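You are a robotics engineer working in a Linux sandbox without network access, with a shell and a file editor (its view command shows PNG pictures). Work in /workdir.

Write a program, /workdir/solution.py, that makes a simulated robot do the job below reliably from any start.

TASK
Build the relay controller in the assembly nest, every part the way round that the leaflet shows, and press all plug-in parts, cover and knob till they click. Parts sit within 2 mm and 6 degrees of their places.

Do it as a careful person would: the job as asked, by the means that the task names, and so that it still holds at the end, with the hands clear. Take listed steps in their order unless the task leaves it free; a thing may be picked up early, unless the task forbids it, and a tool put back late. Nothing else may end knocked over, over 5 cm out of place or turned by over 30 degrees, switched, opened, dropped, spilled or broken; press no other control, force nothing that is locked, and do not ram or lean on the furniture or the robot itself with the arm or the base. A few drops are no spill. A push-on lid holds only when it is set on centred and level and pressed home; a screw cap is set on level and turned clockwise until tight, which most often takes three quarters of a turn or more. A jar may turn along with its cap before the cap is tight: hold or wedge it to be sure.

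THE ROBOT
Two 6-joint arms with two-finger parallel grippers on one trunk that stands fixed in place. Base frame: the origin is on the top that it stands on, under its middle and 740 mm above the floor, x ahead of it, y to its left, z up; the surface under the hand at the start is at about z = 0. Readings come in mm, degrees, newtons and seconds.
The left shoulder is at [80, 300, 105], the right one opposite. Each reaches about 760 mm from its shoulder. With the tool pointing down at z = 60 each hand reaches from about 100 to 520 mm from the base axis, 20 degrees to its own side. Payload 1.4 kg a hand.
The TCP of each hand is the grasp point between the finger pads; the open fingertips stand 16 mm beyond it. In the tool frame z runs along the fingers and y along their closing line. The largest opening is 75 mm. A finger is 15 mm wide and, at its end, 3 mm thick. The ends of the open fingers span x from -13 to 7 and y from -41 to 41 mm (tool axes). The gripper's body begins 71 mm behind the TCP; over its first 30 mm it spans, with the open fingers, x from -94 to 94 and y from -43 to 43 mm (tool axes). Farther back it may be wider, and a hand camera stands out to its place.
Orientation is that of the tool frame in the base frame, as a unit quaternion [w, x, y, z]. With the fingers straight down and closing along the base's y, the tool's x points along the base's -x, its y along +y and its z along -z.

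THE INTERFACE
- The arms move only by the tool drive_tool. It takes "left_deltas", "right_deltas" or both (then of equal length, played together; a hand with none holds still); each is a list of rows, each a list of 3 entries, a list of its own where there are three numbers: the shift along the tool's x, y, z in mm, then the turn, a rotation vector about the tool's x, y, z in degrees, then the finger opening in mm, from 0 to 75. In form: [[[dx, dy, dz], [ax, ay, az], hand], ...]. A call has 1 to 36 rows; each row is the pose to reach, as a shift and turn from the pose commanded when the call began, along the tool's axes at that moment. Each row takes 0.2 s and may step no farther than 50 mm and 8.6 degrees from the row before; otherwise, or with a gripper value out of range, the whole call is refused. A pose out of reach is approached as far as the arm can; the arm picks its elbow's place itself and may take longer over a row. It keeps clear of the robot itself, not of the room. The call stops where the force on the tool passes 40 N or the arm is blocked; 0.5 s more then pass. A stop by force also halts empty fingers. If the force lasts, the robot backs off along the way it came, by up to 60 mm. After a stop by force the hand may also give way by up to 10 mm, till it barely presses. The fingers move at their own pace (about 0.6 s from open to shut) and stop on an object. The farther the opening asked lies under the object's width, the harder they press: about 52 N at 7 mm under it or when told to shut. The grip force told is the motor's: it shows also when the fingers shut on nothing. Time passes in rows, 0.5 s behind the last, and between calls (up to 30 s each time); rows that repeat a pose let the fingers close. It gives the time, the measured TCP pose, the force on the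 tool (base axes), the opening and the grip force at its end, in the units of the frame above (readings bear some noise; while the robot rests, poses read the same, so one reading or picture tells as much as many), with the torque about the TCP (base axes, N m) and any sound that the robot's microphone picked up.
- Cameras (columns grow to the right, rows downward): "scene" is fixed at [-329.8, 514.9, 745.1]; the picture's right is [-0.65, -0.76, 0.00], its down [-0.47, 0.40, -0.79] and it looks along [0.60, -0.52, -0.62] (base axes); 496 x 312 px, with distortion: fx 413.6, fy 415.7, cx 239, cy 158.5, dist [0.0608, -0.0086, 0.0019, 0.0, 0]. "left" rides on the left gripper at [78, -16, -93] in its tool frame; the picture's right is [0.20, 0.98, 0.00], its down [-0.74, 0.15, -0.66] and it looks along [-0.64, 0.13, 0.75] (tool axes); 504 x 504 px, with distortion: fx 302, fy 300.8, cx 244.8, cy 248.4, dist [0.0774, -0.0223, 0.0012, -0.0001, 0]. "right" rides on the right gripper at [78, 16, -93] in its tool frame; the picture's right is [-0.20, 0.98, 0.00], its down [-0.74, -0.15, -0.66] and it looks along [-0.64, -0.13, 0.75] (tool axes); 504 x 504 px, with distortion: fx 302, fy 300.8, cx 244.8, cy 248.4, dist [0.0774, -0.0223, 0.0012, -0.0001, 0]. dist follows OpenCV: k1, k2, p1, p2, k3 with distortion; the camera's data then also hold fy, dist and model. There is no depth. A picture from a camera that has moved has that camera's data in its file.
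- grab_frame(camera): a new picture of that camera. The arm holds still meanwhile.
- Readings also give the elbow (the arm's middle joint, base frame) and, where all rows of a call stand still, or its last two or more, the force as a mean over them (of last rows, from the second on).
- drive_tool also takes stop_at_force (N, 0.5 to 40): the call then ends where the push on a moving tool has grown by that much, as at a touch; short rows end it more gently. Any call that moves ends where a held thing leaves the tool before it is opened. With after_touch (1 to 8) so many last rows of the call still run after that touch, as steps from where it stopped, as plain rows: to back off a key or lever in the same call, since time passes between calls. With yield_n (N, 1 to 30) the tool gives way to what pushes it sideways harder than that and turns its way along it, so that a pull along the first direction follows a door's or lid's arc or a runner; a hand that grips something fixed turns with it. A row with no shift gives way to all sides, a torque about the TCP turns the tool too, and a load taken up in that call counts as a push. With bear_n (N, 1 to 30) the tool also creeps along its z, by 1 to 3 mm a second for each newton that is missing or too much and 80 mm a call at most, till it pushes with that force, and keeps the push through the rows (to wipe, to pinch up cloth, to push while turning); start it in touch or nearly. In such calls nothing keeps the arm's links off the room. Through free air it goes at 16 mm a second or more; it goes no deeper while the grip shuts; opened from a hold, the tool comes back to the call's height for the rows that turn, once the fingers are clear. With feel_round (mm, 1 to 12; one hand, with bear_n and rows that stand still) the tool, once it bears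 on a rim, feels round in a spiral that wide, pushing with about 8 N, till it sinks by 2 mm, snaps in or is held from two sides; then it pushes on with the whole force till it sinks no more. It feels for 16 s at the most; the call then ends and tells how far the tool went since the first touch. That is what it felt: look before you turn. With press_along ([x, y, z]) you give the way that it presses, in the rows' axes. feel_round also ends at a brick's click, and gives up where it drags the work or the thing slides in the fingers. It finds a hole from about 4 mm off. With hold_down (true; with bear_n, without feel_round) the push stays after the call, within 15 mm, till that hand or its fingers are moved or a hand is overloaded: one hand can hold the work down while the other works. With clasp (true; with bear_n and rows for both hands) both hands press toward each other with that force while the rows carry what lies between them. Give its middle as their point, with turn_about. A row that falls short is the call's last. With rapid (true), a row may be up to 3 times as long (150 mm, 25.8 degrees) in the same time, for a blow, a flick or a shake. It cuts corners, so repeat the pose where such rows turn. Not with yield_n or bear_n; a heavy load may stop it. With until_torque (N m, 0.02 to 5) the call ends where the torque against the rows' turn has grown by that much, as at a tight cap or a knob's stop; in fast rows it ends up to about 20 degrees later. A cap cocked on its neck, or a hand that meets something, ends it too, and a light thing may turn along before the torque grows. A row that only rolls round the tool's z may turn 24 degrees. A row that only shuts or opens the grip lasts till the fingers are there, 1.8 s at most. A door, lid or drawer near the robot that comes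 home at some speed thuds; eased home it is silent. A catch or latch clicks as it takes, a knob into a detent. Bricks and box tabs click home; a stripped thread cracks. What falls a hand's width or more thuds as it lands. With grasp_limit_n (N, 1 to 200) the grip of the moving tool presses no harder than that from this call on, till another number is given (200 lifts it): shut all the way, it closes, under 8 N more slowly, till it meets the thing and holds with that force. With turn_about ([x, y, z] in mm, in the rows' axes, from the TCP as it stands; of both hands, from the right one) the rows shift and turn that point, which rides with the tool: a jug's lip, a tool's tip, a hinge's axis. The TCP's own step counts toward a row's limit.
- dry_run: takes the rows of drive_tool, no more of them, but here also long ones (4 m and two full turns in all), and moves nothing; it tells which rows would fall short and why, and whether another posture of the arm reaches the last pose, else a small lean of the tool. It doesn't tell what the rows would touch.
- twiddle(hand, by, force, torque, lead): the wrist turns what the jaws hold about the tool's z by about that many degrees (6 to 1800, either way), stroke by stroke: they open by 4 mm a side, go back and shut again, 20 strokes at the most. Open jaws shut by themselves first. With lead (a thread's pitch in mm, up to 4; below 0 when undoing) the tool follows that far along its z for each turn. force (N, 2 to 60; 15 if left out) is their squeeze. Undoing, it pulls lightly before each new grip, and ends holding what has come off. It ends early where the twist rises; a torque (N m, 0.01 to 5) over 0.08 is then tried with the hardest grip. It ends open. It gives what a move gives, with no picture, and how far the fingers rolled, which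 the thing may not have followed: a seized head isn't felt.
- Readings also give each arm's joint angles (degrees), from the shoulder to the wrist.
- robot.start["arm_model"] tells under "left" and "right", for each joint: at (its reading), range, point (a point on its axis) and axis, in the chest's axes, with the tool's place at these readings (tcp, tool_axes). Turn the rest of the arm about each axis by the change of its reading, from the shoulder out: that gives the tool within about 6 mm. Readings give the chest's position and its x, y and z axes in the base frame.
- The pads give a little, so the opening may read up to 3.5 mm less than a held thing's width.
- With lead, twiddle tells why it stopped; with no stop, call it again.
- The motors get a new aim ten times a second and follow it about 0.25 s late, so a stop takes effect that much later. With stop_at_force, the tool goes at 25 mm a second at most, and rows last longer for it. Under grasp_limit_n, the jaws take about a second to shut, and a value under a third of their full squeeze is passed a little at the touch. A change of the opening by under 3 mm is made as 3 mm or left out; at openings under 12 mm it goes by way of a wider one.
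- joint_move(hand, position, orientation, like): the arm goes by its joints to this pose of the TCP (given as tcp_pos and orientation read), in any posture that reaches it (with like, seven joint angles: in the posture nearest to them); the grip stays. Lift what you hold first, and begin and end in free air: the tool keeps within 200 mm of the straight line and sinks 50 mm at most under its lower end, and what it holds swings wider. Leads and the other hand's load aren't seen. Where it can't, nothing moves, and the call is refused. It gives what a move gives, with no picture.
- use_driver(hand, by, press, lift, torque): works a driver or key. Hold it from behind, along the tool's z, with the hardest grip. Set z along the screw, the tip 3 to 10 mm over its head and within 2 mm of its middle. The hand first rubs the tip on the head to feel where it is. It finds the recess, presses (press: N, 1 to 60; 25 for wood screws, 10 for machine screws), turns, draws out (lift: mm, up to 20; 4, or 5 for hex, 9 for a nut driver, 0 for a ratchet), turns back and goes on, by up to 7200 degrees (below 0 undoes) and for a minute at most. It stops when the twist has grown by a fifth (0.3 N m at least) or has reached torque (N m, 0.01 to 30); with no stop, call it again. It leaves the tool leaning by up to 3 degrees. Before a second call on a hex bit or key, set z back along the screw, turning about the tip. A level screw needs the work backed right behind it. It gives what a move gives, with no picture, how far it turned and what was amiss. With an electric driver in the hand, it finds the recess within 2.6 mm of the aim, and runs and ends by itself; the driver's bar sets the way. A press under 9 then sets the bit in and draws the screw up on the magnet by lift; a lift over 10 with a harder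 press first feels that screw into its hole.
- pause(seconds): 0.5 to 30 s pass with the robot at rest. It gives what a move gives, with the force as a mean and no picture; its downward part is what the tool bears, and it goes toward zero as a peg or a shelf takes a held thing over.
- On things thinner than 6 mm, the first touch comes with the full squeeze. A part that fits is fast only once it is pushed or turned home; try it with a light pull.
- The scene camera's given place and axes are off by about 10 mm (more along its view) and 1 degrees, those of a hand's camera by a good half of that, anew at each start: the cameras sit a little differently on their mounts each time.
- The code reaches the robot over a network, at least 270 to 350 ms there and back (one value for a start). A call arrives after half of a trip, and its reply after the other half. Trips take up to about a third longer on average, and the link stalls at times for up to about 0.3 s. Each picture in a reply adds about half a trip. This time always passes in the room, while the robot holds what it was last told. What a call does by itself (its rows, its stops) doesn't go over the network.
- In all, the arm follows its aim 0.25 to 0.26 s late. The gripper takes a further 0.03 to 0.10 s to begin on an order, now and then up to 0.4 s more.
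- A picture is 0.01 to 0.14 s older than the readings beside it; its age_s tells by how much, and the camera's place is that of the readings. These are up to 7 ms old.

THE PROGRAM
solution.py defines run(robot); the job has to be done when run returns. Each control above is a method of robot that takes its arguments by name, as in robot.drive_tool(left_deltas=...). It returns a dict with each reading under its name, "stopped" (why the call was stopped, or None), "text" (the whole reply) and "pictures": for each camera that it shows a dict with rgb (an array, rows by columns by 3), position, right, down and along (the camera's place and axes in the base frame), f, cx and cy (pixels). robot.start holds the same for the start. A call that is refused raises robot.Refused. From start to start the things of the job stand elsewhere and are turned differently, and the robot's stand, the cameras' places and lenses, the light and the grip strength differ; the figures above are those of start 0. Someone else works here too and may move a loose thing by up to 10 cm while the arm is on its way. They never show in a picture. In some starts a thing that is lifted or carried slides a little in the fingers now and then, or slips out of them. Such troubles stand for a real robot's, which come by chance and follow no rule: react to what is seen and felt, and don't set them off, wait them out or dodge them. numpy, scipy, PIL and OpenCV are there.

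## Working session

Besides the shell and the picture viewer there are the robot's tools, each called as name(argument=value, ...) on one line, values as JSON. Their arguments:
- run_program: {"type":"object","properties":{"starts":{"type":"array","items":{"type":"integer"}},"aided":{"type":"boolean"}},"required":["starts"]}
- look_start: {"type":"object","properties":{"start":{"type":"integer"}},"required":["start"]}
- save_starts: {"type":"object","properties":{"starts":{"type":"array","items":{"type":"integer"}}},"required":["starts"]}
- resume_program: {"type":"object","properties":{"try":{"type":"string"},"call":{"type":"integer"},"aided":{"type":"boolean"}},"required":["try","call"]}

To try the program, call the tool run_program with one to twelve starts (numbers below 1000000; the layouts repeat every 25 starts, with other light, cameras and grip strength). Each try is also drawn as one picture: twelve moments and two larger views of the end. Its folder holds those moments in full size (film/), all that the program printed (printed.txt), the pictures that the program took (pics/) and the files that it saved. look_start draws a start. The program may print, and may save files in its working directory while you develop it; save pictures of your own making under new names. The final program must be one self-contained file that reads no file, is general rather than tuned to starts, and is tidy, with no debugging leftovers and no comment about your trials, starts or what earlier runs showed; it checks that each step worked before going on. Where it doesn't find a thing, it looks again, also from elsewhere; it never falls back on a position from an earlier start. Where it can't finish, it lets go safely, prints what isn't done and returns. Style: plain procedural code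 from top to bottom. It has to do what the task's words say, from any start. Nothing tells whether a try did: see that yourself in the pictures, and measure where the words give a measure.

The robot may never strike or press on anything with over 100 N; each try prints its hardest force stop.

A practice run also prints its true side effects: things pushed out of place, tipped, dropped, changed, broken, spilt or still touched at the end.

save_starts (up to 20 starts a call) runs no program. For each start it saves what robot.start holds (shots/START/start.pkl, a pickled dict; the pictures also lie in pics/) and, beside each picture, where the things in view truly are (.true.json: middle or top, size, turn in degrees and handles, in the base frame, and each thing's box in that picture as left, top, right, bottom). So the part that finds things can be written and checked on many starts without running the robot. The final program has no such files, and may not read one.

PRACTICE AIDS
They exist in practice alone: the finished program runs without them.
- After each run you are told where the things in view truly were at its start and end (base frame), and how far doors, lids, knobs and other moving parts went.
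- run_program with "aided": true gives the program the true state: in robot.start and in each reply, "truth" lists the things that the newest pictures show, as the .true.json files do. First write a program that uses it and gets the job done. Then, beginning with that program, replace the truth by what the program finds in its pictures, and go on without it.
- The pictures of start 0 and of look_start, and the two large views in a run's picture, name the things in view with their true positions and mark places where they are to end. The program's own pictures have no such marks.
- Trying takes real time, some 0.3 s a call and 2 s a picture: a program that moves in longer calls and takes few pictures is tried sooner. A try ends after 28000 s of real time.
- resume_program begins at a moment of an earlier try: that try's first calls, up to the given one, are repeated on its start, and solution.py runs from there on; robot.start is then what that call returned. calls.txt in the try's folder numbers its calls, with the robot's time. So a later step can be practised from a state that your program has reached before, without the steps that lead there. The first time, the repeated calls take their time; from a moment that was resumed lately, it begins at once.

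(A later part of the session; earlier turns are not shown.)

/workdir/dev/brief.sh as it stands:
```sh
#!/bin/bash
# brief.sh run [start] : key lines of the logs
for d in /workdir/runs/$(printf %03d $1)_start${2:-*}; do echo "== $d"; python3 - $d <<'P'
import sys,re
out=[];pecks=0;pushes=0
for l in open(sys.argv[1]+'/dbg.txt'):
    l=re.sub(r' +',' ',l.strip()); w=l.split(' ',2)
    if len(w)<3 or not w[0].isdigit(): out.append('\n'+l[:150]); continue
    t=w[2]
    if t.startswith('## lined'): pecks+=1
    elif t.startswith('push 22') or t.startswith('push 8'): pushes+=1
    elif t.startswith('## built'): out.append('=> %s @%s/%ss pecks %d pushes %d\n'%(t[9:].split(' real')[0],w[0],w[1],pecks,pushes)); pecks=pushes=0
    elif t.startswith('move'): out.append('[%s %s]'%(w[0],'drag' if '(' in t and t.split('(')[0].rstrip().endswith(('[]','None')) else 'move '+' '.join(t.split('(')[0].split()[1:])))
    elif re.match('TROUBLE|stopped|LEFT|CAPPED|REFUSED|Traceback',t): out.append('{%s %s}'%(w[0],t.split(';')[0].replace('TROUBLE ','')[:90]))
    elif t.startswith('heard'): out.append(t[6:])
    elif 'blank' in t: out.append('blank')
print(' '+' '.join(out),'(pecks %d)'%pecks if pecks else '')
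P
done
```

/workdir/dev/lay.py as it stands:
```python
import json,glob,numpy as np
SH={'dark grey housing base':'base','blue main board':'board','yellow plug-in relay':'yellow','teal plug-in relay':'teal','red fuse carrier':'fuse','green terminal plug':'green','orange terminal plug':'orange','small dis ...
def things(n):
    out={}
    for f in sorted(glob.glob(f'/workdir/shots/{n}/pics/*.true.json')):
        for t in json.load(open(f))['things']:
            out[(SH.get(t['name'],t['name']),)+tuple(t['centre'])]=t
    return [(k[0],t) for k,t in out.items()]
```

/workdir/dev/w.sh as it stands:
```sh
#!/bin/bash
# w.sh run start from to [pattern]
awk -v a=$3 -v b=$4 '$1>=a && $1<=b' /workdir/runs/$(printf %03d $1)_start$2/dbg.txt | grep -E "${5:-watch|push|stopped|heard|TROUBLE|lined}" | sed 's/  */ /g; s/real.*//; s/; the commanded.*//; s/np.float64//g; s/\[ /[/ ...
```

```bash
cd /workdir; cat src/40_vision.py src/50_calibration.py
```

```text
# ---------------------------------------------------------------- seeing
# A picture is the robot's dict with a few more entries. A scene is a list of (shape, pose).

def project(picture, points):
    """Pixels of points given in the camera's frame."""
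    depth = np.maximum(points[..., 2], 1)
    x, y = points[..., 0] / depth, points[..., 1] / depth
    k1, k2, p1, p2 = picture["dist"][:4]
    r = np.minimum(x * x + y * y, 2.0)
    gain = 1 + k1 * r + k2 * r * r
    return np.stack([picture["f"] * (x * gain + 2 * p1 * x * y + p2 * (r + 2 * x * x)) + picture["cx"],
                     picture["fy"] * (y * gain + p1 * (r + 2 * y * y) + 2 * p2 * x * y) + picture["cy"]], -1)


def rays(picture, pixels):
    """Directions in the camera's frame, with z = 1, of some pixels."""
    lens = np.array([[picture["f"], 0, picture["cx"]], [0, picture["fy"], picture["cy"]], [0, 0, 1]])
    flat = cv2.undistortPoints(np.array(pixels, float).reshape(-1, 1, 2), lens, np.array(picture["dist"], float))[:, 0]
    return np.column_stack([flat, np.ones(len(flat))])


def camera_pose(picture):
    return tool_pose(picture["hand"], picture["joints"]) @ camera_seat(picture["hand"])


def cast(scene, directions):
    """Depth, paint, face normal and scene index of what rays meet; the scene is in the camera's frame."""
    count = len(directions)
    nearness, paint = np.full(count, 1e-6, np.float32), np.zeros(count, int)
    normal, owner = np.zeros((count, 3)), np.full(count, -1)
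    columns = directions.T.astype(np.float32)
    for index, (shape, T) in enumerate(scene):
        planes = shape["planes"] @ inverse(T)
        scaled = (planes[..., :3] / -planes[..., 3:]).astype(np.float32)
        front, solids = planes[..., 3] > 0, np.arange(len(planes))[:, None]
        sides = []
        for side, filler in ((front, 9), (~front & planes[..., :3].any(2), -9)):
            order = np.argsort(~side, 1, "stable")[:, :max(1, side.sum(1).max())]
            rows = np.where(side[solids, order, None], scaled[solids, order], np.float32([0, 0, filler]))
            sides.append((order, (rows.reshape(-1, 3) @ columns).reshape(*order.shape, count)))
        enter = sides[0][1].min(1)
        enter[(enter < sides[1][1].max(1)) | (enter > 1)] = 0
        hit = np.flatnonzero(enter.max(0) > nearness)
        solid = enter[:, hit].argmax(0)
        nearness[hit], owner[hit], paint[hit] = enter[solid, hit], index, shape["paint"][solid]
        normal[hit] = planes[solid, sides[0][0][solid, sides[0][1][solid, :, hit].argmin(1)], :3]
    return 1 / nearness, paint, normal, owner


def overlapping(picture, scene, pixels):
    """Those members of a scene in the camera's frame that may show among some pixels."""
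    low, high = pixels.min(0) - 6, pixels.max(0) + 6
    kept = []
    for shape, T in scene:
        corners = moved(T, shape["corners"])
        outline = project(picture, corners)
        if corners[:, 2].max() > 0 and (corners[:, 2].min() < 10 or (outline.max(0) > low).all() and (outline.min(0) < high).all()):
            kept.append((shape, T))
    return kept


def edge_samples(picture, shape, T, others):
    """Points on those edges of a shape that should show, with the change across each of colour and of tint alone."""
    dots = shape["dots"]
    points, tangents = moved(T, dots[:, :3]), dots[:, 3:6] @ T[:3, :3].T
    pixels = project(picture, points)
    along = project(picture, points + 0.1 * tangents) - pixels
    scale = np.linalg.norm(along, axis=1) * 10
    inside = (points[:, 2] > 20) & (pixels > 4).all(1) & (pixels < np.array(picture["rgb"].shape[1::-1]) - 5).all(1)
    run = np.cumsum(inside * scale * np.linalg.norm(np.diff(dots[:, :3], axis=0, prepend=0), axis=1).clip(0, 3))
    spaced = np.diff(run // max(2.5, run[-1] / 2500), prepend=-1) > 0
    index = np.flatnonzero(inside & spaced & (dots[:, 6] * scale > 0.9))
    index = index[~picture["covered"][pixels[index, 1].astype(int), pixels[index, 0].astype(int)]]
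    if len(index) < 6:
        return None
    scene = [(shape, T)] + overlapping(picture, others, pixels[index])
    index = index[cast(scene, points[index] / points[index, 2:])[0] > points[index, 2] - 0.25]
    if len(index) < 6:
        return None
    across = unit(along[index])[:, ::-1] * (-1, 1)
    sight, aside = points[index] / points[index, 2:], np.column_stack([across, np.zeros(len(index))]) / picture["f"]
    (depth_a, paint_a, normal_a, owner_a), (depth_b, paint_b, normal_b, owner_b) = (cast(scene, sight + s * aside) for s in (-0.4, 0.4))
    coloured = paint_a != paint_b
    folded = ((normal_a * normal_b).sum(1) < 0.85) | (np.abs(depth_a - depth_b) > 2.5)
    width = np.where(coloured, 1.4, 3.0)[:, None]
    alone = (cast(scene, sight - width * aside)[1] == paint_a) & (cast(scene, sight + width * aside)[1] == paint_b)
    keep = (coloured | folded) & alone & ((owner_a == 0) | (owner_b == 0))
    if keep.sum() < 6:
        return None
    change = PALETTE[paint_b[keep]] - PALETTE[paint_a[keep]]
    tint = change - change.mean(1, keepdims=True)
    return dict(points=dots[index[keep], :3], pixels=pixels[index[keep]], across=across[keep], coloured=coloured[keep],
                changes=np.stack([unit(change), 1.3 * unit(tint) * (np.linalg.norm(tint, axis=1, keepdims=True) > 25)], 2))


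def find_edges(picture, samples, reach):
    """Adds to each sample the offsets and strengths of the best edges within reach pixels across it."""
    offsets = np.arange(-reach - 1, reach + 1.01, 0.5)
    line = samples["pixels"][:, None] + samples["across"][:, None] * offsets[:, None]
    along = samples["across"][:, None, ::-1] * (1, -1)
    profile = sum(cv2.remap(picture["colour"], (line + k * along).astype(np.float32), None, cv2.INTER_CUBIC,
                            borderMode=cv2.BORDER_REPLICATE) for k in (-1, 0, 1)) / 3
    slope = (profile[:, 3:] + profile[:, 2:-1] - profile[:, 1:-2] - profile[:, :-3]) / 2
    offsets = (offsets[3:] + offsets[:-3]) / 2
    score = np.where(samples["coloured"][:, None], (slope @ samples["changes"]).max(2), np.linalg.norm(slope, axis=2))
    middle = score[:, 1:-1]
    peaks = np.where((middle > score[:, :-2]) & (middle >= score[:, 2:]) & (middle > 2), middle, 0)
    best, row = np.argsort(-peaks, 1)[:, :4], np.arange(len(peaks))[:, None]
    a, b, c = score[row, best], score[row, best + 1], score[row, best + 2]
    samples["offsets"] = offsets[best + 1] + 0.5 * np.clip(0.5 * (a - c) / np.minimum(a - 2 * b + c, -1e-6), -0.5, 0.5)
    strength = peaks[row, best]
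    samples["strength"] = strength / (strength.max(1, keepdims=True) + 1e-6) * strength / (strength + 8)


def match_edges(samples, expected, width):
    """For each sample, the offset of the edge that it most likely belongs to, and how sure that is."""
    weights = samples["strength"] * np.exp(-0.5 * ((samples["offsets"] - expected[:, None]) / width) ** 2)
    total = weights.sum(1)
    return (weights * samples["offsets"]).sum(1) / (total + 1e-12), total / (total + 0.1)


def edge_term(view, shape, frame, local, width, play, signs=(1,)):
    """What a view, a (picture, camera pose, scene of other things), tells of a shape at frame @ local; None if it doesn't show.

    play is how far the shape may seem off in this view alone: mm in any direction, mm along the line of sight, and degrees.
    signs tell how each of the unknown twists of frame moves the shape in this view.
    """
    picture, camera, others = view
    back = inverse(camera)
    carrier = back @ frame
    samples = edge_samples(picture, shape, carrier @ local, [(s, back @ P) for s, P in others])
    if samples is None:
        return None
    find_edges(picture, samples, int(2.5 * width + 1))
    points = moved(local, samples["points"])
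    seen = moved(carrier, points)
    pull = np.column_stack([samples["across"], -(samples["across"] * seen[:, :2]).sum(1) / seen[:, 2]])
    pull = pull * picture["f"] / seen[:, 2:] @ carrier[:3, :3]
    sight = np.append(unit(inverse(carrier)[:3, 3]), (0, 0, 0)) * play[1]
    return dict(picture=picture, seen=carrier, local=local, samples=samples, slopes=np.hstack([pull, np.cross(points, pull)]),
                play=np.diag(variances([play[0]] * 3 + [play[2]] * 3)) + np.outer(sight, sight), mixing=np.kron(signs, np.eye(6)),
                step=np.zeros(6), before=np.zeros(6))


def best_step(terms, stiffness, state, width):
    """The step of the unknown twists, which now stand at state, that draws all terms' shapes best onto their edges."""
    for narrow in np.linspace(width, 0.55 * width, 5):
        matrix, vector = stiffness, -stiffness @ state
        for term in terms:
            slopes = term["slopes"]
            target, weight = match_edges(term["samples"], slopes @ term["step"], narrow)
            weight = weight * np.where(term["samples"]["coloured"], 1, 0.5) / (4 * max(narrow, 0.6) ** 2)
            term["matrix"], term["vector"] = slopes.T @ (slopes * weight[:, None]), slopes.T @ (weight * target)
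            soften = np.linalg.inv(np.eye(6) + term["matrix"] @ term["play"])
            term["firm"], term["pull"] = soften @ term["matrix"], soften @ (term["vector"] + term["matrix"] @ term["before"])
            matrix, vector = matrix + term["mixing"].T @ term["firm"] @ term["mixing"], vector + term["mixing"].T @ term["pull"]
        step = np.linalg.solve(matrix, vector)
        for term in terms:
            term["offset"] = term["play"] @ (term["pull"] - term["firm"] @ term["mixing"] @ step)
            term["step"] = term["mixing"] @ step + term["offset"] - term["before"]
    return step


def sighting_of(term):
    """What is kept of a term: its equations, and how many of the sought edge points were found."""
    found = match_edges(term["samples"], term["slopes"] @ term["step"], 0.6)[1][term["samples"]["coloured"]]
    return dict({key: term[key] for key in ("view", "seen", "local", "matrix", "vector")}, found=found.sum(), sought=len(found) + 3,
                hand=term["picture"]["hand"], joints=term["picture"]["joints"])


def share_found(sightings):
    return sum(s["found"] for s in sightings) / max(1, sum(s["sought"] for s in sightings))


def fit(views, shape, T, spread, widths=(4, 2, 1.2, 0.8), frame=None, play=(1, 0, 0.3)):
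    """Draws a shape onto the edges in some views. spread tells how far T may be off, in mm and degrees along the axes of frame.

    Gives the pose, the share of the edges that were found, and a sighting for each view that shows the shape.
    """
    frame = pose(None, moved(T, shape["middle"])) if frame is None else frame
    local, state, offsets = inverse(frame) @ T, np.zeros(6), np.zeros((len(views), 6))
    for width in widths:
        terms = [edge_term(view, shape, frame @ twist(state) @ twist(offset), local, width, play if len(views) > 1 else (0, 0, 0))
                 for view, offset in zip(views, offsets)]
        terms = [dict(term, view=k, before=offsets[k].copy()) for k, term in enumerate(terms) if term]
        if not terms:
            return T, 0.0, []
        state = untwist(twist(state) @ twist(best_step(terms, np.diag(1 / variances(spread)), state, width)))
        for term in terms:
            offsets[term["view"]] = term["offset"]
    sightings = [sighting_of(term) for term in terms]
    return frame @ twist(state) @ local, share_found(sightings), sightings


# Ranges of hue (degrees), saturation and brightness of each paint, once the colours are balanced on the mat.
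TINTS = {"mat": (152, 190, 0.115, 0.4, 65, 235), "pale": (-99, 399, -1, 0.13, 95, 999), "dark": (-99, 399, -1, 2, -99, 92),
         "yellow": (39, 62, 0.3, 2, 70, 999), "orange": (11, 38, 0.35, 2, 50, 999), "red": (-14, 10, 0.4, 2, 50, 999),
         "teal": (175, 192, 0.41, 2, 55, 999), "green": (115, 155, 0.37, 2, 40, 999), "pcb": (154, 174, 0.38, 2, 40, 220),
         "blue": (196, 226, 0.36, 2, 52, 999), "pink": (-45, -6, 0.1, 0.4, 110, 999), "grey": (190, 270, -1, 0.4, -99, 160)}


def tint_table():
    """For 64 levels of red, green and blue: the odds, from 0 to 255, of each paint."""
    levels = np.arange(64, dtype=np.float32) * 5 + 2.5
    hue, saturation, value = cv2.cvtColor(np.array(np.meshgrid(levels, levels, levels, indexing="ij")).reshape(3, 1, -1).T.copy(),
                                          cv2.COLOR_RGB2HSV)[:, 0].T
    odds = np.ones((len(hue), len(PAINTS)))
    for paint, ranges in TINTS.items():
        for k, (level, soft) in enumerate([((hue + 60) % 360 - 60, 6), (saturation, 0.07), (value, 40)]):
            odds[:, PAINTS.index(paint)] *= np.clip(np.minimum(level - ranges[2 * k], ranges[2 * k + 1] - level) / soft + 0.5, 0, 1)
    odds[:, PAINTS.index("dark")] *= 1 - 0.7 * odds[:, 3:9].max(1)
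    odds[:, PAINTS.index("grey")] = odds[:, [PAINTS.index("grey"), PAINTS.index("dark")]].max(1)
    odds[:, PAINTS.index("hole")] = odds[:, PAINTS.index("dark")]
    odds[:, PAINTS.index("steel")] = odds[:, PAINTS.index("digits")] = np.maximum(1 - odds[:, 3:11].max(1) - 0.7 * odds[:, 0], 0)
    return (odds * 255).astype(np.uint8)


TINT_TABLE = tint_table()


def outline_mask(picture, placed, grow=0):
    """The pixels covered by some (bulk, pose in the world)."""
    mask = np.zeros(picture["rgb"].shape[:2], np.uint8)
    back = inverse(camera_pose(picture))
    for bulk, T in placed:
        x, y, z = (back @ T @ bulk["middle"])[:3]
        for cloud in bulk["clouds"] if max(abs(x), abs(y)) - z < 1.5 * bulk["radius"] else []:
            points = moved(back @ T, cloud)
            if points[:, 2].min() < 40:
                points = np.vstack([(points[::3, None] + (points - points[::3, None]) * part).reshape(-1, 3) for part in (0.25, 0.5, 0.75, 1)])
            points = points[(points[:, 2] > 15) & (np.abs(points[:, :2]).max(1) < 3 * points[:, 2])]
            if len(points):
                cv2.fillConvexPoly(mask, cv2.convexHull(project(picture, points).round().astype(np.int32)), 1)
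    return cv2.dilate(mask, np.ones((2 * grow + 1, 2 * grow + 1), np.uint8)) > 0


def cover_robot(picture):
    """Marks where the robot shows in a picture: all of it as hidden, and as covered but for its fingers and what lies behind a held thing."""
    back = inverse(camera_pose(picture))
    depth = min([(back @ tool_pose(hand))[2, 3] for hand in NOW["held"]], default=np.inf)
    seen, covering = [], [(FIXTURES, np.eye(4))]
    for hand, (q, gap) in picture["hands"].items():
        frames = true_chain(hand, q)
        gripper = gripper_bulks(hand, frames[-1], gap)
        body = gripper[4:5] + link_bulks(frames)[:4] if hand == picture["hand"] else gripper[4:] + link_bulks(frames)
        seen += gripper[:4] + body
        covering += [(bulk, T) for bulk, T in body if (back @ T @ bulk["middle"])[2] < depth]
    picture["covered"] = outline_mask(picture, covering, 2)
    picture["robot"] = picture["hidden"] = picture["covered"] | outline_mask(picture, seen, 3)


def develop(picture, hand):
    """Adds the joint angles at a picture, its colours balanced on the mat, and the odds of each paint."""
< truncated lines 254-257 >
... & (green > 80)
    if mat.mean() > 0.04:
        NOW["balance"][hand] = PALETTE[0] / np.median([red[mat], green[mat], blue[mat]], 1)
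    colour *= NOW["balance"][hand].astype(np.float32)
    levels = np.minimum(cv2.GaussianBlur(colour, (3, 3), 0.6) // 5, 63).astype(int)
    joints = dict(NOW["joints"], **{hand: unchain(hand, flange @ inverse(MOUNT[hand]), slack=1)})
    picture = dict(picture, hand=hand, joints=joints[hand], hands={h: (joints[h], NOW["gap"][h]) for h in SIDE},
                   colour=colour, odds=TINT_TABLE[levels @ (4096, 64, 1)])
    picture["ground"] = picture["odds"][..., 0]
    cover_robot(picture)
    return picture


def snap(hand):
    return develop(NOW["robot"].grab_frame(camera=hand)["pictures"][hand], hand)


def add_patches(shape, count=60):
    """Points on a shape's faces with their paints, and points that lie just outside its outline."""
    chance = np.random.default_rng(0)
    found = []
    for direction in unit(np.array(box(1, 1.1, 1.2) + [(0.1, 0, 1), (1, 0.1, 0), (-1, 0.1, 0)])):
        eye = pose(Rotation.align_vectors([-direction], [(0, 0, 1)])[0].as_matrix(), shape["middle"] + 20 * shape["radius"] * direction)
        aims = moved(inverse(eye), chance.uniform(shape["corners"][0], shape["corners"][-1], (300, 3)))
        depth, paint, normal, owner = cast([(shape, inverse(eye))], aims / aims[:, 2:])
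        rows = np.column_stack([moved(eye, aims / aims[:, 2:] * depth[:, None]), normal @ eye[:3, :3].T, paint])
        found.append(rows[(owner == 0) & (rows[:, 5] > -0.5)])
    found = np.vstack(found)
    found = found[(found[:, 6] != PAINTS.index("steel")) | (shape is SHAPES["display"])]
    weight = np.bincount(found[:, 6].astype(int))[found[:, 6].astype(int)] ** -0.5
    shape["patches"] = found[chance.choice(len(found), count, replace=False, p=weight / weight.sum())]
    gap, halo = 1.5 + 0.04 * shape["radius"], []
    for axis, a, b in itertools.product(range(3), (-1, 1), (-1, 1)):
        first, second = np.eye(3)[(axis + 1) % 3] * a, np.eye(3)[(axis + 2) % 3] * b
        number = int(1.5 + 7 * shape["half"][axis] / shape["radius"])
        for along in (np.arange(number) + 0.5) / number * 2 - 1:
            halo.append([*(shape["middle"] + (first + second) * (shape["half"] + gap) + np.eye(3)[axis] * along * shape["half"]), *first, *second])
    shape["halo"] = np.array(halo)


def likeness(pictures, shape, poses):
    """From -1 to 1: how well the colours in some pictures agree with a shape at each of several poses."""
    patches, halo = shape["patches"], shape["halo"]
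    points = np.vstack([patches[:, :3], halo[:, :3]]).T.astype(np.float32)
    paints, inner = patches[:, 6].astype(int), len(patches)
    main = np.bincount(paints).argmax()
    total, trust = np.zeros(len(poses)), np.zeros(len(poses))
    for picture in pictures:
        local = (inverse(camera_pose(picture)) @ poses).astype(np.float32)
        middle = local[:, :3, :3] @ shape["middle"] + local[:, :3, 3]
        near = np.flatnonzero((np.abs(middle[:, :2]).max(1) < 0.85 * middle[:, 2] + shape["radius"]) & (middle[:, 2] > 20))
        R = local[near, :3, :3]
        seen = (R @ points).transpose(0, 2, 1) + local[near, None, :3, 3]
        pixels = (project(picture, seen) + 0.5).astype(np.int32)
        column, row = pixels[..., 0].clip(0, 503), pixels[..., 1].clip(0, 503)
        shown = (column == pixels[..., 0]) & (row == pixels[..., 1]) & (seen[..., 2] > 15) & ~picture["hidden"][row, column]
        eye = unit(-(middle[near, None] @ R)[:, 0])
        facing = np.clip(eye @ patches[:, 3:6].T * 2.5 - 0.25, 0, 1)
        edge = (eye @ halo[:, 3:6].T) * (eye @ halo[:, 6:].T) < 0
        odds = picture["odds"]
        inside = odds[row[:, :inner], column[:, :inner], paints] / 127.5 - 1
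        outside = (picture["ground"][row[:, inner:], column[:, inner:]] - odds[row[:, inner:], column[:, inner:], main].astype(float)) / 255
        score, share = 0, 1
        for value, weight, known, part in [(inside, facing, shown[:, :inner], 0.6), (outside, edge, shown[:, inner:], 0.4)]:
            score = score + part * (value * weight * known).sum(1) / ((weight * known).sum(1) + 1e-6)
            share = share * (weight * known).sum(1) / (weight.sum(1) + 1e-6)
        total[near] += score * share * (2 + score) ** 2
        trust[near] += share * (2 + score) ** 2
    return total / np.maximum(trust + 0.6, 5.0)


def support(spots, kind):
    """The height of what a thing would lie on at some spots: the nest, the tray or the mat."""
    heights = np.zeros(len(spots))
    for thing in [NOW["things"][name] for name in ("nest", "tray") if name in NOW["things"] and name != kind]:
        inside = (SHAPES[thing["kind"]]["half"] - np.abs(moved(inverse(thing["pose"]), spots[:, :3])))[:, :2].min(1)
        heights += np.clip(0.5 + inside / 20, 0, 1) * 2 * SHAPES[thing["kind"]]["half"][2]
    return heights


def hunt(pictures, kind, near=None, slack=(4, 4), tries=3000, keep=30):
    """Likely poses of a thing that is at rest, the best first, with their likeness.

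    near is a (place, radius) to search in; slack lets the height and the tilt differ, in mm and degrees.
    """
    shape, chance = SHAPES[kind], NOW["chance"]
    paint = PAINTS.index(TELLTALE[kind])
    rests = np.array(RESTS[kind])[np.where(chance.random(tries) < 0.6, chance.integers(2, size=tries), chance.integers(6, size=tries)) % len(RESTS[kind])]
    marks = shape["patches"][shape["patches"][:, 6] == paint][:, :3]
    marks = (rests[:, :3, :3] @ marks[chance.integers(len(marks), size=tries), :, None])[..., 0] + rests[:, :3, 3]
    sights = [np.zeros((0, 7))]
    for picture in pictures:
        _, blobs, stats, _ = cv2.connectedComponentsWithStats(((picture["odds"][..., paint] > 140) & ~picture["hidden"]).astype(np.uint8))
        rows, columns = np.nonzero(blobs)
        area = stats[blobs[rows, columns], cv2.CC_STAT_AREA]
        pick = chance.permutation(np.flatnonzero(area > 5))[:20000]
        if len(pick):
            camera = camera_pose(picture)
            directions = rays(picture, np.column_stack([columns[pick], rows[pick]])) @ camera[:3, :3].T
            sights.append(np.column_stack([np.tile(camera[:3, 3], (len(pick), 1)), directions, area[pick] ** -0.6 * len(area) / len(pick)]))
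    sights = np.vstack(sights)
    ground = sights[:, :2] + sights[:, 3:5] * (marks[:, 2].mean() - sights[:, 2:3]) / np.minimum(sights[:, 5:6], -1e-3)
    centre, radius = near or ((350, 0), 900)
    sights = sights[np.linalg.norm(ground - centre[:2], axis=1) < radius + shape["radius"]]
    if not len(sights):
        return []
    sights = sights[chance.choice(len(sights), tries, p=sights[:, 6] / sights[:, 6].sum())]
    states = np.zeros((tries, 6))
    for _ in range(2):
        spots = sights[:, :3] + sights[:, 3:6] * (marks[:, 2:] + states[:, 2:3] - sights[:, 2:3]) / sights[:, 5:6]
        states[:, 2] = support(spots, kind)
    middles = rests[:, :3, :3] @ shape["middle"] + rests[:, :3, 3]
    states[:, 5] = chance.uniform(-np.pi, np.pi, tries)
    states[:, :2] = (spots + Rotation.from_rotvec(states[:, 3:]).apply(middles - marks))[:, :2]

    def rate(states, rests):
        poses = np.tile(np.eye(4), (len(states), 1, 1))
        poses[:, :3, :3] = Rotation.from_euler("xyz", states[:, 3:]).as_matrix() @ rests[:, :3, :3]
        poses[:, :3, 3] = states[:, :3] - poses[:, :3, :3] @ shape["middle"]
        poses[:, 2, 3] += rests[:, 2, :3] @ shape["middle"] + rests[:, 2, 3]
        strain = ((states[:, 2] - support(states, kind)) / slack[0]) ** 2 + (np.degrees(states[:, 3:5]) ** 2).sum(1) / slack[1] ** 2
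        strain += 3 * (np.abs(rests[:, 2, 0]) < 0.5) * (kind in TOPPLERS)
        return poses, likeness(pictures, shape, poses) - 0.02 * strain - (np.linalg.norm(states[:, :2] - centre[:2], axis=1) > radius)

    best = np.argsort(-rate(states, rests)[1])[:keep]
    states, rests = states[best], rests[best]
    stride = 2.5 + 0.04 * shape["radius"]
    scale = np.array([stride, stride, slack[0] / 2, *np.radians([slack[1] / 2] * 2), 1.2 * stride / shape["radius"]])
    for size in (1.5, 1, 0.7, 0.5, 0.3):
        tried = states[:, None] + chance.normal(size=(len(states), 20, 6)) * scale * size * (np.arange(20) > 0)[:, None]
        poses, scores = rate(tried.reshape(-1, 6), np.repeat(rests, 20, 0))
        best = scores.reshape(-1, 20).argmax(1) + 20 * np.arange(len(states))
        states, poses, scores = tried.reshape(-1, 6)[best], poses[best], scores[best]
    likely = []
    for k in np.argsort(-scores):
        if all(mm > 0.3 * shape["radius"] or degrees > 25 for mm, degrees in (apart(poses[k], T) for T, _ in likely)):
            likely.append((poses[k], scores[k]))
    return likely


TELLTALE = {"nest": "dark", "base": "grey", "board": "blue", "cover": "blue", "yellow relay": "yellow", "teal relay": "teal",
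            "fuse": "red", "orange plug": "orange", "green plug": "green", "display": "pcb", "knob": "pale", "tray": "pink",
            "bin": "dark", "leaflet": "pale"}
TOPPLERS = ("yellow relay", "teal relay", "fuse", "orange plug", "green plug")
LYING = [pitched(-90), pitched(90)] + [hinge(0, np.radians(angle)) for angle in (0, 90, 180, 270)]
RESTS = {kind: [raised(T, -moved(T, shape["corners"])[:, 2].min()) for T in LYING] if kind in TOPPLERS else [np.eye(4)]
         for kind, shape in SHAPES.items()}
for each in SHAPES.values():
    add_patches(each)
SHAPES["leaflet"].update(
    patches=np.array([(x, -96.5 + 0.5075 * z, z, 0, -0.89, 0.45, PAINTS.index("pale")) for z in (3, 9, 20, 45) for x in np.linspace(-205, 205, 21)]),
    halo=np.array([(x, y, 0, 0, 0, 1, 0, 0, -1) for x, y in [*itertools.product(np.linspace(-205, 205, 15), (-102, -115)),
                                                           *itertools.product((-230, -217, 217, 230), (-98, -92, -86, -80))]]))
# ---------------------------------------------------------------- calibration
# The readings are off by degrees, so the arms' errors are learnt from every sighting of a thing at rest.

def first_guess_stiffness():
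    own = np.concatenate([variances([2, 2, 2, 0.3, 0.3, 0.3]), np.radians([1.2, 2, 2, 2.5, 2, 1.5]) ** 2, (0.4 * SAG + 1e-5) ** 2,
                          variances([6, 6, 6, 0.45, 0.45, 0.45])])
    shared = np.diag(np.concatenate([variances([0, 0, 10, 1.2, 1.2, 0]), np.zeros(18)]))
    return np.linalg.inv(np.diag(np.tile(own, 2)) + np.kron(np.ones((2, 2)), shared))


def resting_error(thing):
    """How far a thing's middle lies above its height at rest, and how it is tilted."""
    rest, T, middle = thing["rest"], thing["pose"], SHAPES[thing["kind"]]["middle"]
    up = T[:3, :3] @ rest[2, :3]
    return np.array([0, 0, moved(T, middle)[2] - moved(rest, middle)[2], -up[1], up[0], 0])


def calibrate(rounds=3):
    """Adjusts the arms' errors and the poses of the sighted things to all sightings so far."""
    sightings = NOW["sightings"]
    things = list({id(s["thing"]): s["thing"] for s in sightings if s["thing"]}.values())
    column = {id(thing): 48 + 6 * k for k, thing in enumerate(things)}
    guess = np.tile(np.concatenate([np.zeros(12), SAG, np.zeros(6)]), 2)
    for left in range(rounds - 1, -1, -1):
        matrix, vector = np.zeros((48 + 6 * len(things),) * 2), np.zeros(48 + 6 * len(things))
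        matrix[:48, :48] = first_guess_stiffness()
        vector[:48] = matrix[:48, :48] @ (guess - np.concatenate([NOW["learnt"][hand] for hand in SIDE]))
        for thing in things:
            at = column[id(thing)] + np.arange(6)
            firmness = 1 / variances([300, 300, 0.3, 0.15, 0.15, 300] if thing["flat"] else [300, 300, 8, 20, 20, 300])
            matrix[at, at] += firmness
            vector[at] -= firmness * resting_error(thing)
        for sighting in sightings:
            hand, thing, seen = sighting["hand"], sighting["thing"], sighting["seen"]
            frames = true_chain(hand, sighting["joints"])
            camera = frames[-1] @ camera_seat(hand)
            anchor = (thing["pose"] if thing else frames[-1]) @ inverse(sighting["local"])
            error = untwist(inverse(camera @ seen) @ anchor)
            into, from_camera = adjoint(inverse(anchor)), adjoint(inverse(seen))
            slopes = np.zeros((6, 30))
            slopes[:, SEAT] = -from_camera
            noise = np.diag(variances([0.15] * 6))
            at = (0 if hand == "left" else 24) + np.arange(24)
            if thing:
                axes = joint_axes(hand, frames)
                slopes[:, STAND] = -into
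                slopes[:, OFFSETS] = -into @ np.hstack([np.cross(frames[:6, :3, 3], axes), axes]).T
                slopes[:, GIVE] = slopes[:, OFFSETS] * gravity_torques(hand, sighting["joints"])
                slopes[:, 24:] = into @ adjoint(pose(None, moved(thing["pose"], SHAPES[thing["kind"]]["middle"])))
                at = np.concatenate([at, column[id(thing)] + np.arange(6)])
                sight = np.concatenate([seen[:3, :3].T @ seen[:3, 3], np.zeros(3)]) * 0.5 / SHAPES[thing["kind"]]["radius"] ** 1.1
                noise += from_camera @ np.diag(variances([0.5, 0.5, 0.5, 0.1, 0.1, 0.1])) @ from_camera.T + np.outer(sight, sight)
            soften = np.linalg.inv(np.eye(6) + sighting["matrix"] @ noise)
            firm, pull = soften @ sighting["matrix"], soften @ (sighting["vector"] - sighting["matrix"] @ error)
            sighting["misfit"] = pull @ np.linalg.solve(firm + 1e-6 * np.eye(6), pull)
            weight = 1 / (1 + sighting["misfit"] / (25 * 3 ** left))
            slopes = slopes[:, :len(at)]
            matrix[np.ix_(at, at)] += weight * slopes.T @ firm @ slopes
            vector[at] += weight * slopes.T @ pull
        step = np.linalg.solve(matrix, vector)
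        for k, hand in enumerate(SIDE):
            NOW["learnt"][hand] = NOW["learnt"][hand] + step[24 * k:24 * k + 24]
        for thing in things:
            middle = pose(None, moved(thing["pose"], SHAPES[thing["kind"]]["middle"]))
            riders = [t for t in NOW["things"].values() if t["built"] and thing["name"] == "nest"]
            for each in [thing] + riders:
                each["pose"] = middle @ twist(step[column[id(thing)]:][:6]) @ inverse(middle) @ each["pose"]


def calibrate_seat(picture):
    """Learns where the camera sits from the outline of the open fingers; tells whether they were found."""
    seat = camera_seat(picture["hand"])
    view = [(dict(picture, covered=np.zeros_like(picture["covered"])), np.eye(4), [])]
    best = (None, 0, [])
    for attempt in range(16):
        start = shift(*NOW["chance"].normal(0, 5 * (attempt > 0), 3)) @ inverse(seat)
        result = fit(view, finger_shape(picture["hands"][picture["hand"]][1]), start, [10, 10, 10, 0.5, 0.5, 0.5], (12, 8, 5, 3, 1.5, 0.8), np.eye(4))
        best = max(best, result, key=lambda r: r[1])
        if best[1] > 0.78 and attempt > 1:
            break
    if best[1] > 0.6:
        NOW["sightings"].append(dict(best[2][0], thing=None))
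        calibrate(5)
    return best[1]
```

```bash
cd /workdir; cat dev/dbg.py dev/logger.py build.sh; dev/brief.sh 21 203; dev/brief.sh 21 209; dev/brief.sh 21 215
```

```text
from lib import *
import lib,pickle,time,sys
from zoom import zoom,tile,load,frames
np.set_printoptions(precision=2,suppress=True,linewidth=200)
def overlay(pic,scene,cam=None,box=None,s=400,gamma=.8,ks=None,pad=10):
    cam=camera_pose(pic) if cam is None else cam; sc=[(m,inverse(cam)@T) for m,T in scene]
    SS=[edge_samples(pic,*sc[k],sc[:k]+sc[k+1:]) for k in (ks or range(len(sc)))]; SS=[S for S in SS if S is not None]
    if box is None:
        if SS: p=np.vstack([S['pixels'] for S in SS]); box=np.r_[p.min(0)-pad,p.max(0)+pad].astype(int)
        else: box=np.array([0,0,504,504])
    box=np.array(box)
    if s>50: s=s/max(box[2]-box[0],box[3]-box[1])
    im=zoom(pic['rgb'],[int(b) for b in box],s,gamma,grid=0)
    for S in SS:
        for p,h in zip((S['pixels']-box[:2]+.5)*s-.5,S['coloured']): cv2.circle(im,(int(p[0]*16),int(p[1]*16)),12,(255,0,255) if h else (0,255,255),-1,cv2.LINE_AA,4)
    return im
def label(im,t): cv2.putText(im,str(t),(3,14),0,.5,(255,0,0),1); return im
class Start:
    def __init__(s,L): s.start=L[0][2]
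def replay(run,n,tags=None):
    """{tag: (state at the mark, pictures taken since the previous mark)}"""
    L=load(run,n); begin(Start(L)); out={}; raw=[]
    for name,k,r in L[1:]:
        if name=='grab_frame': raw.append((r['pictures'][k['camera']],k['camera'],dict(NOW['joints']),dict(NOW['gap'])))
        elif name=='mark':
            if tags is None or k['tag'] in tags: out[k['tag']]=(r,raw)
            raw=[]
        elif isinstance(r,dict) and 'left_tcp_pos' in r: note(r)
    return out
def enter(state,raw=()):
    NOW.update(pickle.loads(pickle.dumps(state))); keep=dict(NOW['joints']),dict(NOW['gap']); P=[]
    for p,h,j,g in raw:
        NOW['joints'],NOW['gap']=j,g; P.append(develop(p,h))
    NOW['joints'],NOW['gap']=keep
    return P
def marks(run,n):
    """list of (tag, call, state, raw pictures since the previous mark)"""
    L=load(run,n); begin(Start(L)); out=[]; raw=[]
    for name,k,r in L[1:]:
        if name=='grab_frame': raw.append((r['pictures'][k['camera']],k['camera'],dict(NOW['joints']),dict(NOW['gap'])))
        elif name=='mark': out.append((k['tag'],k['call'],r,raw)); raw=[]
        elif isinstance(r,dict) and 'left_tcp_pos' in r: note(r)
    return out
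def at(run,n,call,M={}):
    if (run,n) not in M: M.clear(); M[run,n]=marks(run,n)
    tag,c,st,raw=next(m for m in M[run,n] if m[1]>=call); return enter(st,raw)
def scene_of(*names): return [(SHAPES[NOW['things'][k]['kind']],NOW['things'][k]['pose']) for k in names]
def calls(run,n): return [x for x in load(run,n) if x[0] not in('mark','start')]
def pic(L,i): return label(L[i-1][2]['pictures'][L[i-1][1]['camera']]['rgb'].copy(),i)
def last_pic(L,i):
    while L[i-1][0]!='grab_frame': i-=1
    return pic(L,i)
def asm(T=None):
    nest=NOW['things']['nest']['pose']; T=nest if T is None else T
    return [(SHAPES[t['kind']],T@inverse(nest)@t['pose']) for t in NOW['things'].values() if t['built'] or t['name']=='nest']
def held(): return [(SHAPES[t['kind']],t['pose']) for t in NOW['held'].values()]
# ---- development logging
import pickle as _pk, time as _tm, traceback as _tb
np.set_printoptions(precision=2,suppress=True,linewidth=200)
class Logged:
    def __init__(s,r): s.r=r; s.start=r.start; s.Refused=r.Refused; s.n=0; s.f=open('log.pkl','wb'); _pk.dump(('start',{},r.start),s.f); s.t0=_tm.time()
    def mark(s,tag):
        _pk.dump(('mark',dict(tag=tag,call=s.n),{k:v for k,v in NOW.items() if k!='robot'}),s.f); s.f.flush()
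        say('##',tag,'real',round(_tm.time()-s.t0),'cpu',round(_tm.process_time()))
    def __getattr__(s,name):
        def f(**k):
            try: r=getattr(s.r,name)(**k)
            except s.Refused as e:
                _pk.dump((name,k,str(e)),s.f); s.f.flush(); say('REFUSED',name,e); raise
            s.n+=1; _pk.dump((name,k,r),s.f); s.f.flush(); return r
        return f
def restore(robot,run,start,tag):
    f=open(f'/workdir/runs/{run:03d}_start{start}/log.pkl','rb')
    while True:
        n,k,r=_pk.load(f)
        if n=='mark' and k['tag']==tag: break
    NOW.clear(); NOW.update(r,robot=robot); robot.n=k['call']
_dbg=open('dbg.txt','w')
def say(*a): print('%4d %5.0f'%(NOW['robot'].n,NOW['reply']['t']),*a,file=_dbg,flush=True)
def mark(tag): NOW['robot'].mark(tag)
#!/bin/bash
# build.sh [experiment file]  -> lib.py (library only) and solution.py
cd /workdir
python - "$@" <<'P'
import glob,sys
lib='\n\n'.join(open(f).read() for f in sorted(glob.glob('src/*.py')))
open("dev/lib.py","w").write(lib+"\n\nLOUD=[]\ndef say(*a): LOUD and print(*a)\ndef mark(*a): pass\n")
import re
if sys.argv[1:]==['final']: lib=''.join(l for l in lib.splitlines(True) if not re.match(r'\s*(say|mark)\(',l))
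if len(sys.argv)>1: open('solution.py','w').write(lib if sys.argv[1]=='final' else lib+'\n\n'+open('dev/logger.py').read()+'\n\n'+open(sys.argv[1]).read())
P
== /workdir/runs/021_start203
 [30 drag] [40 move fuse] [59 move green plug] [79 move second yellow relay] thud {89 stopped: stopped in row 18 (left hand): the held thing left the tool} {91 the left arm was stopped on its way: stopped in row 18 (left hand): the held thing left th} {92 the second yellow relay slipped out of the fingers} => base @124/252s pecks 1 pushes 1
 => board @219/387s pecks 5 pushes 4
 {229 the yellow relay isn't where it was} [233 move yellow relay] snap => yellow relay @295/546s pecks 1 pushes 1
 {302 the right arm was stopped on its way: None} {311 REFUSED joint_move it found no way there} {313 the right arm was stopped on its way: None} [320 move teal relay] snap => teal relay @541/950s pecks 10 pushes 11
 snap {672 stopped: stopped in row 9 (right hand): the arm was blocked (hand on something outside)} => second yellow relay @675/1124s pecks 9 pushes 6
 snap => fuse @740/1236s pecks 2 pushes 2
 snap => display @772/1311s pecks 1 pushes 1
 [778 drag] [786 drag] blank blank blank blank {886 the cover can't be found} blank blank blank blank blank {992 CAPPED} 
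== /workdir/runs/021_start209
 [26 move yellow relay] => base @77/147s pecks 1 pushes 1
 => board @116/219s pecks 1 pushes 1
 snap => yellow relay @176/327s pecks 2 pushes 2
 [181 drag] {185 the right arm can't reach that far} blank blank blank blank [209 drag] {210 stopped: stopped in row 25 (right hand): the force on the tool passed its limit at 40 N (t} {212 the right arm was stopped on its way: stopped in row 25 (right hand): the force on the too} [218 drag] [228 drag] [238 move teal relay] snap => teal relay @336/625s pecks 4 pushes 4
 [342 move second yellow relay] snap => second yellow relay @411/771s pecks 2 pushes 2
 [417 move fuse] snap => fuse @479/920s pecks 1 pushes 1
 [485 drag] [496 drag] {500 the right arm was stopped on its way: None} [504 drag] {509 stopped: stopped in row 1 (right hand): the force on the tool passed its limit at 40 N (th} {510 the right hand was stopped} {514 the right arm was stopped on its way: None} {518 the right arm was stopped on its way: None} {521 stopped: stopped in row 3 (right hand): the force on the tool passed its limit at 40 N (th} {523 the right arm was stopped on its way: stopped in row 3 (right hand): the force on the tool} {526 stopped: stopped in row 2 (right hand): the force on the tool passed its limit at 40 N (th} {528 the right arm was stopped on its way: stopped in row 2 (right hand): the force on the tool} {532 the right arm was stopped on its way: None} {536 the right arm was stopped on its way: None} {540 the right arm was stopped on its way: None} {544 the right arm was stopped on its way: None} 
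== /workdir/runs/021_start215
 [24 move base] [39 move base] {44 stopped: stopped in row 1 (left hand): the held thing left the tool} {47 the fingers missed the base} => base @81/147s pecks 1 pushes 1
 => board @113/209s pecks 1 pushes 1
 snap => yellow relay @157/295s pecks 1 pushes 1
 snap => teal relay @205/381s pecks 1 pushes 1
 [231 move second yellow relay] snap => second yellow relay @265/492s pecks 1 pushes 1
 {297 the fingers missed the fuse} [299 move fuse] [332 move fuse] snap => fuse @402/725s pecks 4 pushes 4
 [407 move display] snap => display @461/840s pecks 2 pushes 2
 {625 the cover doesn't go in} [627 move cover] {630 the cover doesn't sit between the fingers as it should} [632 move cover] {634 the cover doesn't sit between the fingers as it should} [636 move cover] {638 the cover doesn't sit between the fingers as it should} [640 move cover] {642 the cover doesn't sit between the fingers as it should} [644 move cover] {646 the cover doesn't sit between the fingers as it should} [648 move cover] {650 the cover doesn't sit between the fingers as it should} [652 move cover] {654 the cover doesn't sit between the fingers as it should} [656 move cover] {658 the cover doesn't sit between the fingers as it should} [660 move cover] {662 the cover doesn't sit between the fingers as it should} [664 move cover] [668 move cover] [672 move cover] [676 move cover] (pecks 10)
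```

```bash
cd /workdir; dev/w.sh 21 209 178 240 '.' | cut -c1-170; echo ....; dev/w.sh 21 209 480 550 '.' | cut -c1-170
```

```text
 179 338 teal relay 1 right q 0.65 lead 16 [757. -310.5 2.5] [1. -0.02 -0.04]
 181 343 teal relay 2 right q 0.73 lead 160 [755.1 -310.4 4.9] [1. -0.01 -0.03]
 181 343 carry teal relay None None
 181 343 move teal relay [] ('right', (42.0), array([-70.48, 25.65, 0. ]))
 182 353 short by 21
 185 355 TROUBLE the right arm can't reach that far
 185 355 ## trouble teal relay 
 186 358 short by 8
 189 360 teal relay 1 right q 0.69 lead 5 [757.5 -311.3 5.6] [1. -0.02 0.06]
 191 368 teal relay 2 right q 0.66 lead 26 [801.4 -240.6 9.3] [0.99 0.04 -0.16]
 193 373 teal relay blank 0.35
 195 376 teal relay blank 0.33
 197 379 teal relay blank 0.30
 199 382 teal relay blank 0.34
 205 394 teal relay 1 right q 0.72 lead 92 [756. -307.4 6.9] [1. -0.02 -0.03]
 206 398 short by 13
 209 400 teal relay 2 right q 0.73 lead 126 [758.5 -307.7 7.8] [1. 0.01 -0.05]
 209 400 carry teal relay None None
 209 400 move teal relay [] ('right', (42.0), array([-70.48, 25.65, 0. ]))
 210 407 stopped: stopped in row 25 (right hand): the force on the tool passed its limit at 40 N (the readings are from after the stop)
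 212 409 TROUBLE the right arm was stopped on its way: stopped in row 25 (right hand): the force on the tool passed its limit at 40 N (the readings ar
 212 409 ## trouble teal relay 
 214 413 teal relay 1 right q 0.71 lead 9 [758.2 -309.4 7.3] [1. -0.02 0.02]
 215 421 short by 11
 218 423 teal relay 2 right q 0.69 lead 72 [761.5 -310.6 5.1] [0.99 -0.04 0.1 ]
 218 423 carry teal relay None None
 218 423 move teal relay [] ('right', (56.0), array([-70.48, 25.65, 0. ]))
 221 430 settled 0 [-0.14 -0.37 -1.56]
 226 442 teal relay 1 right q 0.78 lead 93 [687.3 -285.4 7.9] [1. 0.01 -0.03]
 228 446 teal relay 2 right q 0.74 lead 162 [689.3 -285.4 4.6] [1. 0. -0.01]
 228 446 carry teal relay None None
 228 446 move teal relay [] ('right', (29.999999999999993), array([-57.45, 48.21, 0. ]))
 231 453 settled 0 [0.24 -1.47 -1. ]
 236 463 teal relay 1 right q 0.75 lead 96 [643.3 -242. 6.6] [1. -0.01 -0.01]
 238 468 teal relay 2 right q 0.77 lead 226 [643.2 -242.1 5.1] [1. -0.01 -0.02]
 238 468 carry teal relay None None
 238 468 move teal relay ('right', (125.56710135272672), array([266.7 , 98.98, 6.25])) False
 239 475 short by 8
....
 483 937 display 1 right q 0.76 lead 992 [760.9 -466.2 1.3] [0. -0.01 1. ]
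 485 942 display 2 right q 0.74 lead 1373 [761.8 -467. 0.6] [0.01 -0.01 1. ]
 485 942 carry display None None
 485 942 move display [] ('right', (56.0), array([-57.45, -48.21, 0. ]))
 489 957 settled 0 [-0.61 0.88 -4.11]
 494 969 display 1 right q 0.81 lead 861 [718.7 -509.1 2.6] [-0.01 -0.01 1. ]
 496 978 display 2 right q 0.74 lead 1288 [717.4 -510.6 2.1] [-0. -0.01 1. ]
 496 978 carry display None None
 496 978 move display [] ('right', (50.0), array([-57.45, -48.21, 0. ]))
 497 982 short by 18
 500 985 TROUBLE the right arm was stopped on its way: None
 500 985 ## trouble display 
 502 988 display 1 right q 0.78 lead 932 [722.5 -516. 2.8] [0.01 -0.01 1. ]
 504 994 display 2 right q 0.62 lead 685 [722.4 -514. -0.3] [0.02 0.02 1. ]
 504 994 carry display None None
 504 994 move display [] ('right', (56.000000000000014), array([-57.45, -48.21, 0. ]))
 505 999 short by 14
 509 1003 stopped: stopped in row 1 (right hand): the force on the tool passed its limit at 40 N (the readings are from after the stop)
 510 1004 TROUBLE the right hand was stopped
 510 1004 ## trouble display 
 511 1009 short by 35
 514 1012 TROUBLE the right arm was stopped on its way: None
 514 1012 ## trouble display 
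 515 1014 short by 19
 518 1018 TROUBLE the right arm was stopped on its way: None
 518 1018 ## trouble display 
 519 1019 short by 18
 521 1022 stopped: stopped in row 3 (right hand): the force on the tool passed its limit at 40 N (the readings are from after the stop)
 523 1024 TROUBLE the right arm was stopped on its way: stopped in row 3 (right hand): the force on the tool passed its limit at 40 N (the readings ar
 523 1024 ## trouble display 
 524 1026 short by 16
 526 1029 stopped: stopped in row 2 (right hand): the force on the tool passed its limit at 40 N (the readings are from after the stop)
 528 1031 TROUBLE the right arm was stopped on its way: stopped in row 2 (right hand): the force on the tool passed its limit at 40 N (the readings ar
 528 1031 ## trouble display 
 529 1032 short by 18
 532 1036 TROUBLE the right arm was stopped on its way: None
 532 1036 ## trouble display 
 533 1037 short by 28
 536 1040 TROUBLE the right arm was stopped on its way: None
 536 1040 ## trouble display 
 537 1042 short by 28
 540 1046 TROUBLE the right arm was stopped on its way: None
 540 1046 ## trouble display 
 541 1047 short by 24
 544 1050 TROUBLE the right arm was stopped on its way: None
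 544 1050 ## trouble display 
 546 1059 short by 34
 548 1061 ## end 
```

```bash
cd /workdir; ls runs/021_start209 runs/021_start209/film; cat dev/maps.py | head -30
```

```text
runs/021_start209:
calls.txt
dbg.txt
film
film.png
log.pkl
pics
printed.txt
solution.py

runs/021_start209/film:
00_0s.png
01_64s.png
02_89s.png
03_131s.png
04_191s.png
05_238s.png
06_334s.png
07_421s.png
08_595s.png
09_835s.png
10_933s.png
11_1061s.png
from t_plan import *
import lay
lay.SH['rework bin']='bin'
COL={'nest':(150,150,150),'base':(60,60,60),'board':(0,0,255),'cover':(0,160,255),'yellow relay':(220,190,0),'teal relay':(0,170,170),'fuse':(255,0,0),'orange plug':(255,120,0),'green plug':(0,200,0),'display':(0,90,40),'knob':(120,0,120),'tray':(255,150,200),'bin':(0,0,0),'leaflet':(100,100,255)}
def draw(S=0.3,t=''):
    W,H=int(1500*S),int(1050*S); im=np.full((H,W,3),255,np.uint8)
    px=lambda p:(np.stack([750-p[...,1],950-p[...,0]],-1)*S).round().astype(np.int32)
    for s in (1,-1):
        for r in (675,737): cv2.circle(im,tuple(map(int,px(np.array([80,300*s])))),int(r*S),(225,225,225),1)
    for c in FIXTURES['clouds']: cv2.polylines(im,[cv2.convexHull(px(c))],True,(90,90,90),1)
    for th in NOW['things'].values():
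        cv2.polylines(im,[cv2.convexHull(px(moved(th['pose'],SHAPES[th['kind']]['corners'])))],True,COL[th['kind']],1+(th['kind'] in TOPPLERS))
    return label(im,t)
if __name__=='__main__':
    ims=[]
    for n in map(int,sys.argv[1:]):
        setup(n); ims.append(draw(t=n))
    while len(ims)%4: ims.append(ims[0]*0)
    cv2.imwrite('../v/a.png',np.vstack([np.hstack(ims[i:i+4]) for i in range(0,len(ims),4)])[...,::-1])
```

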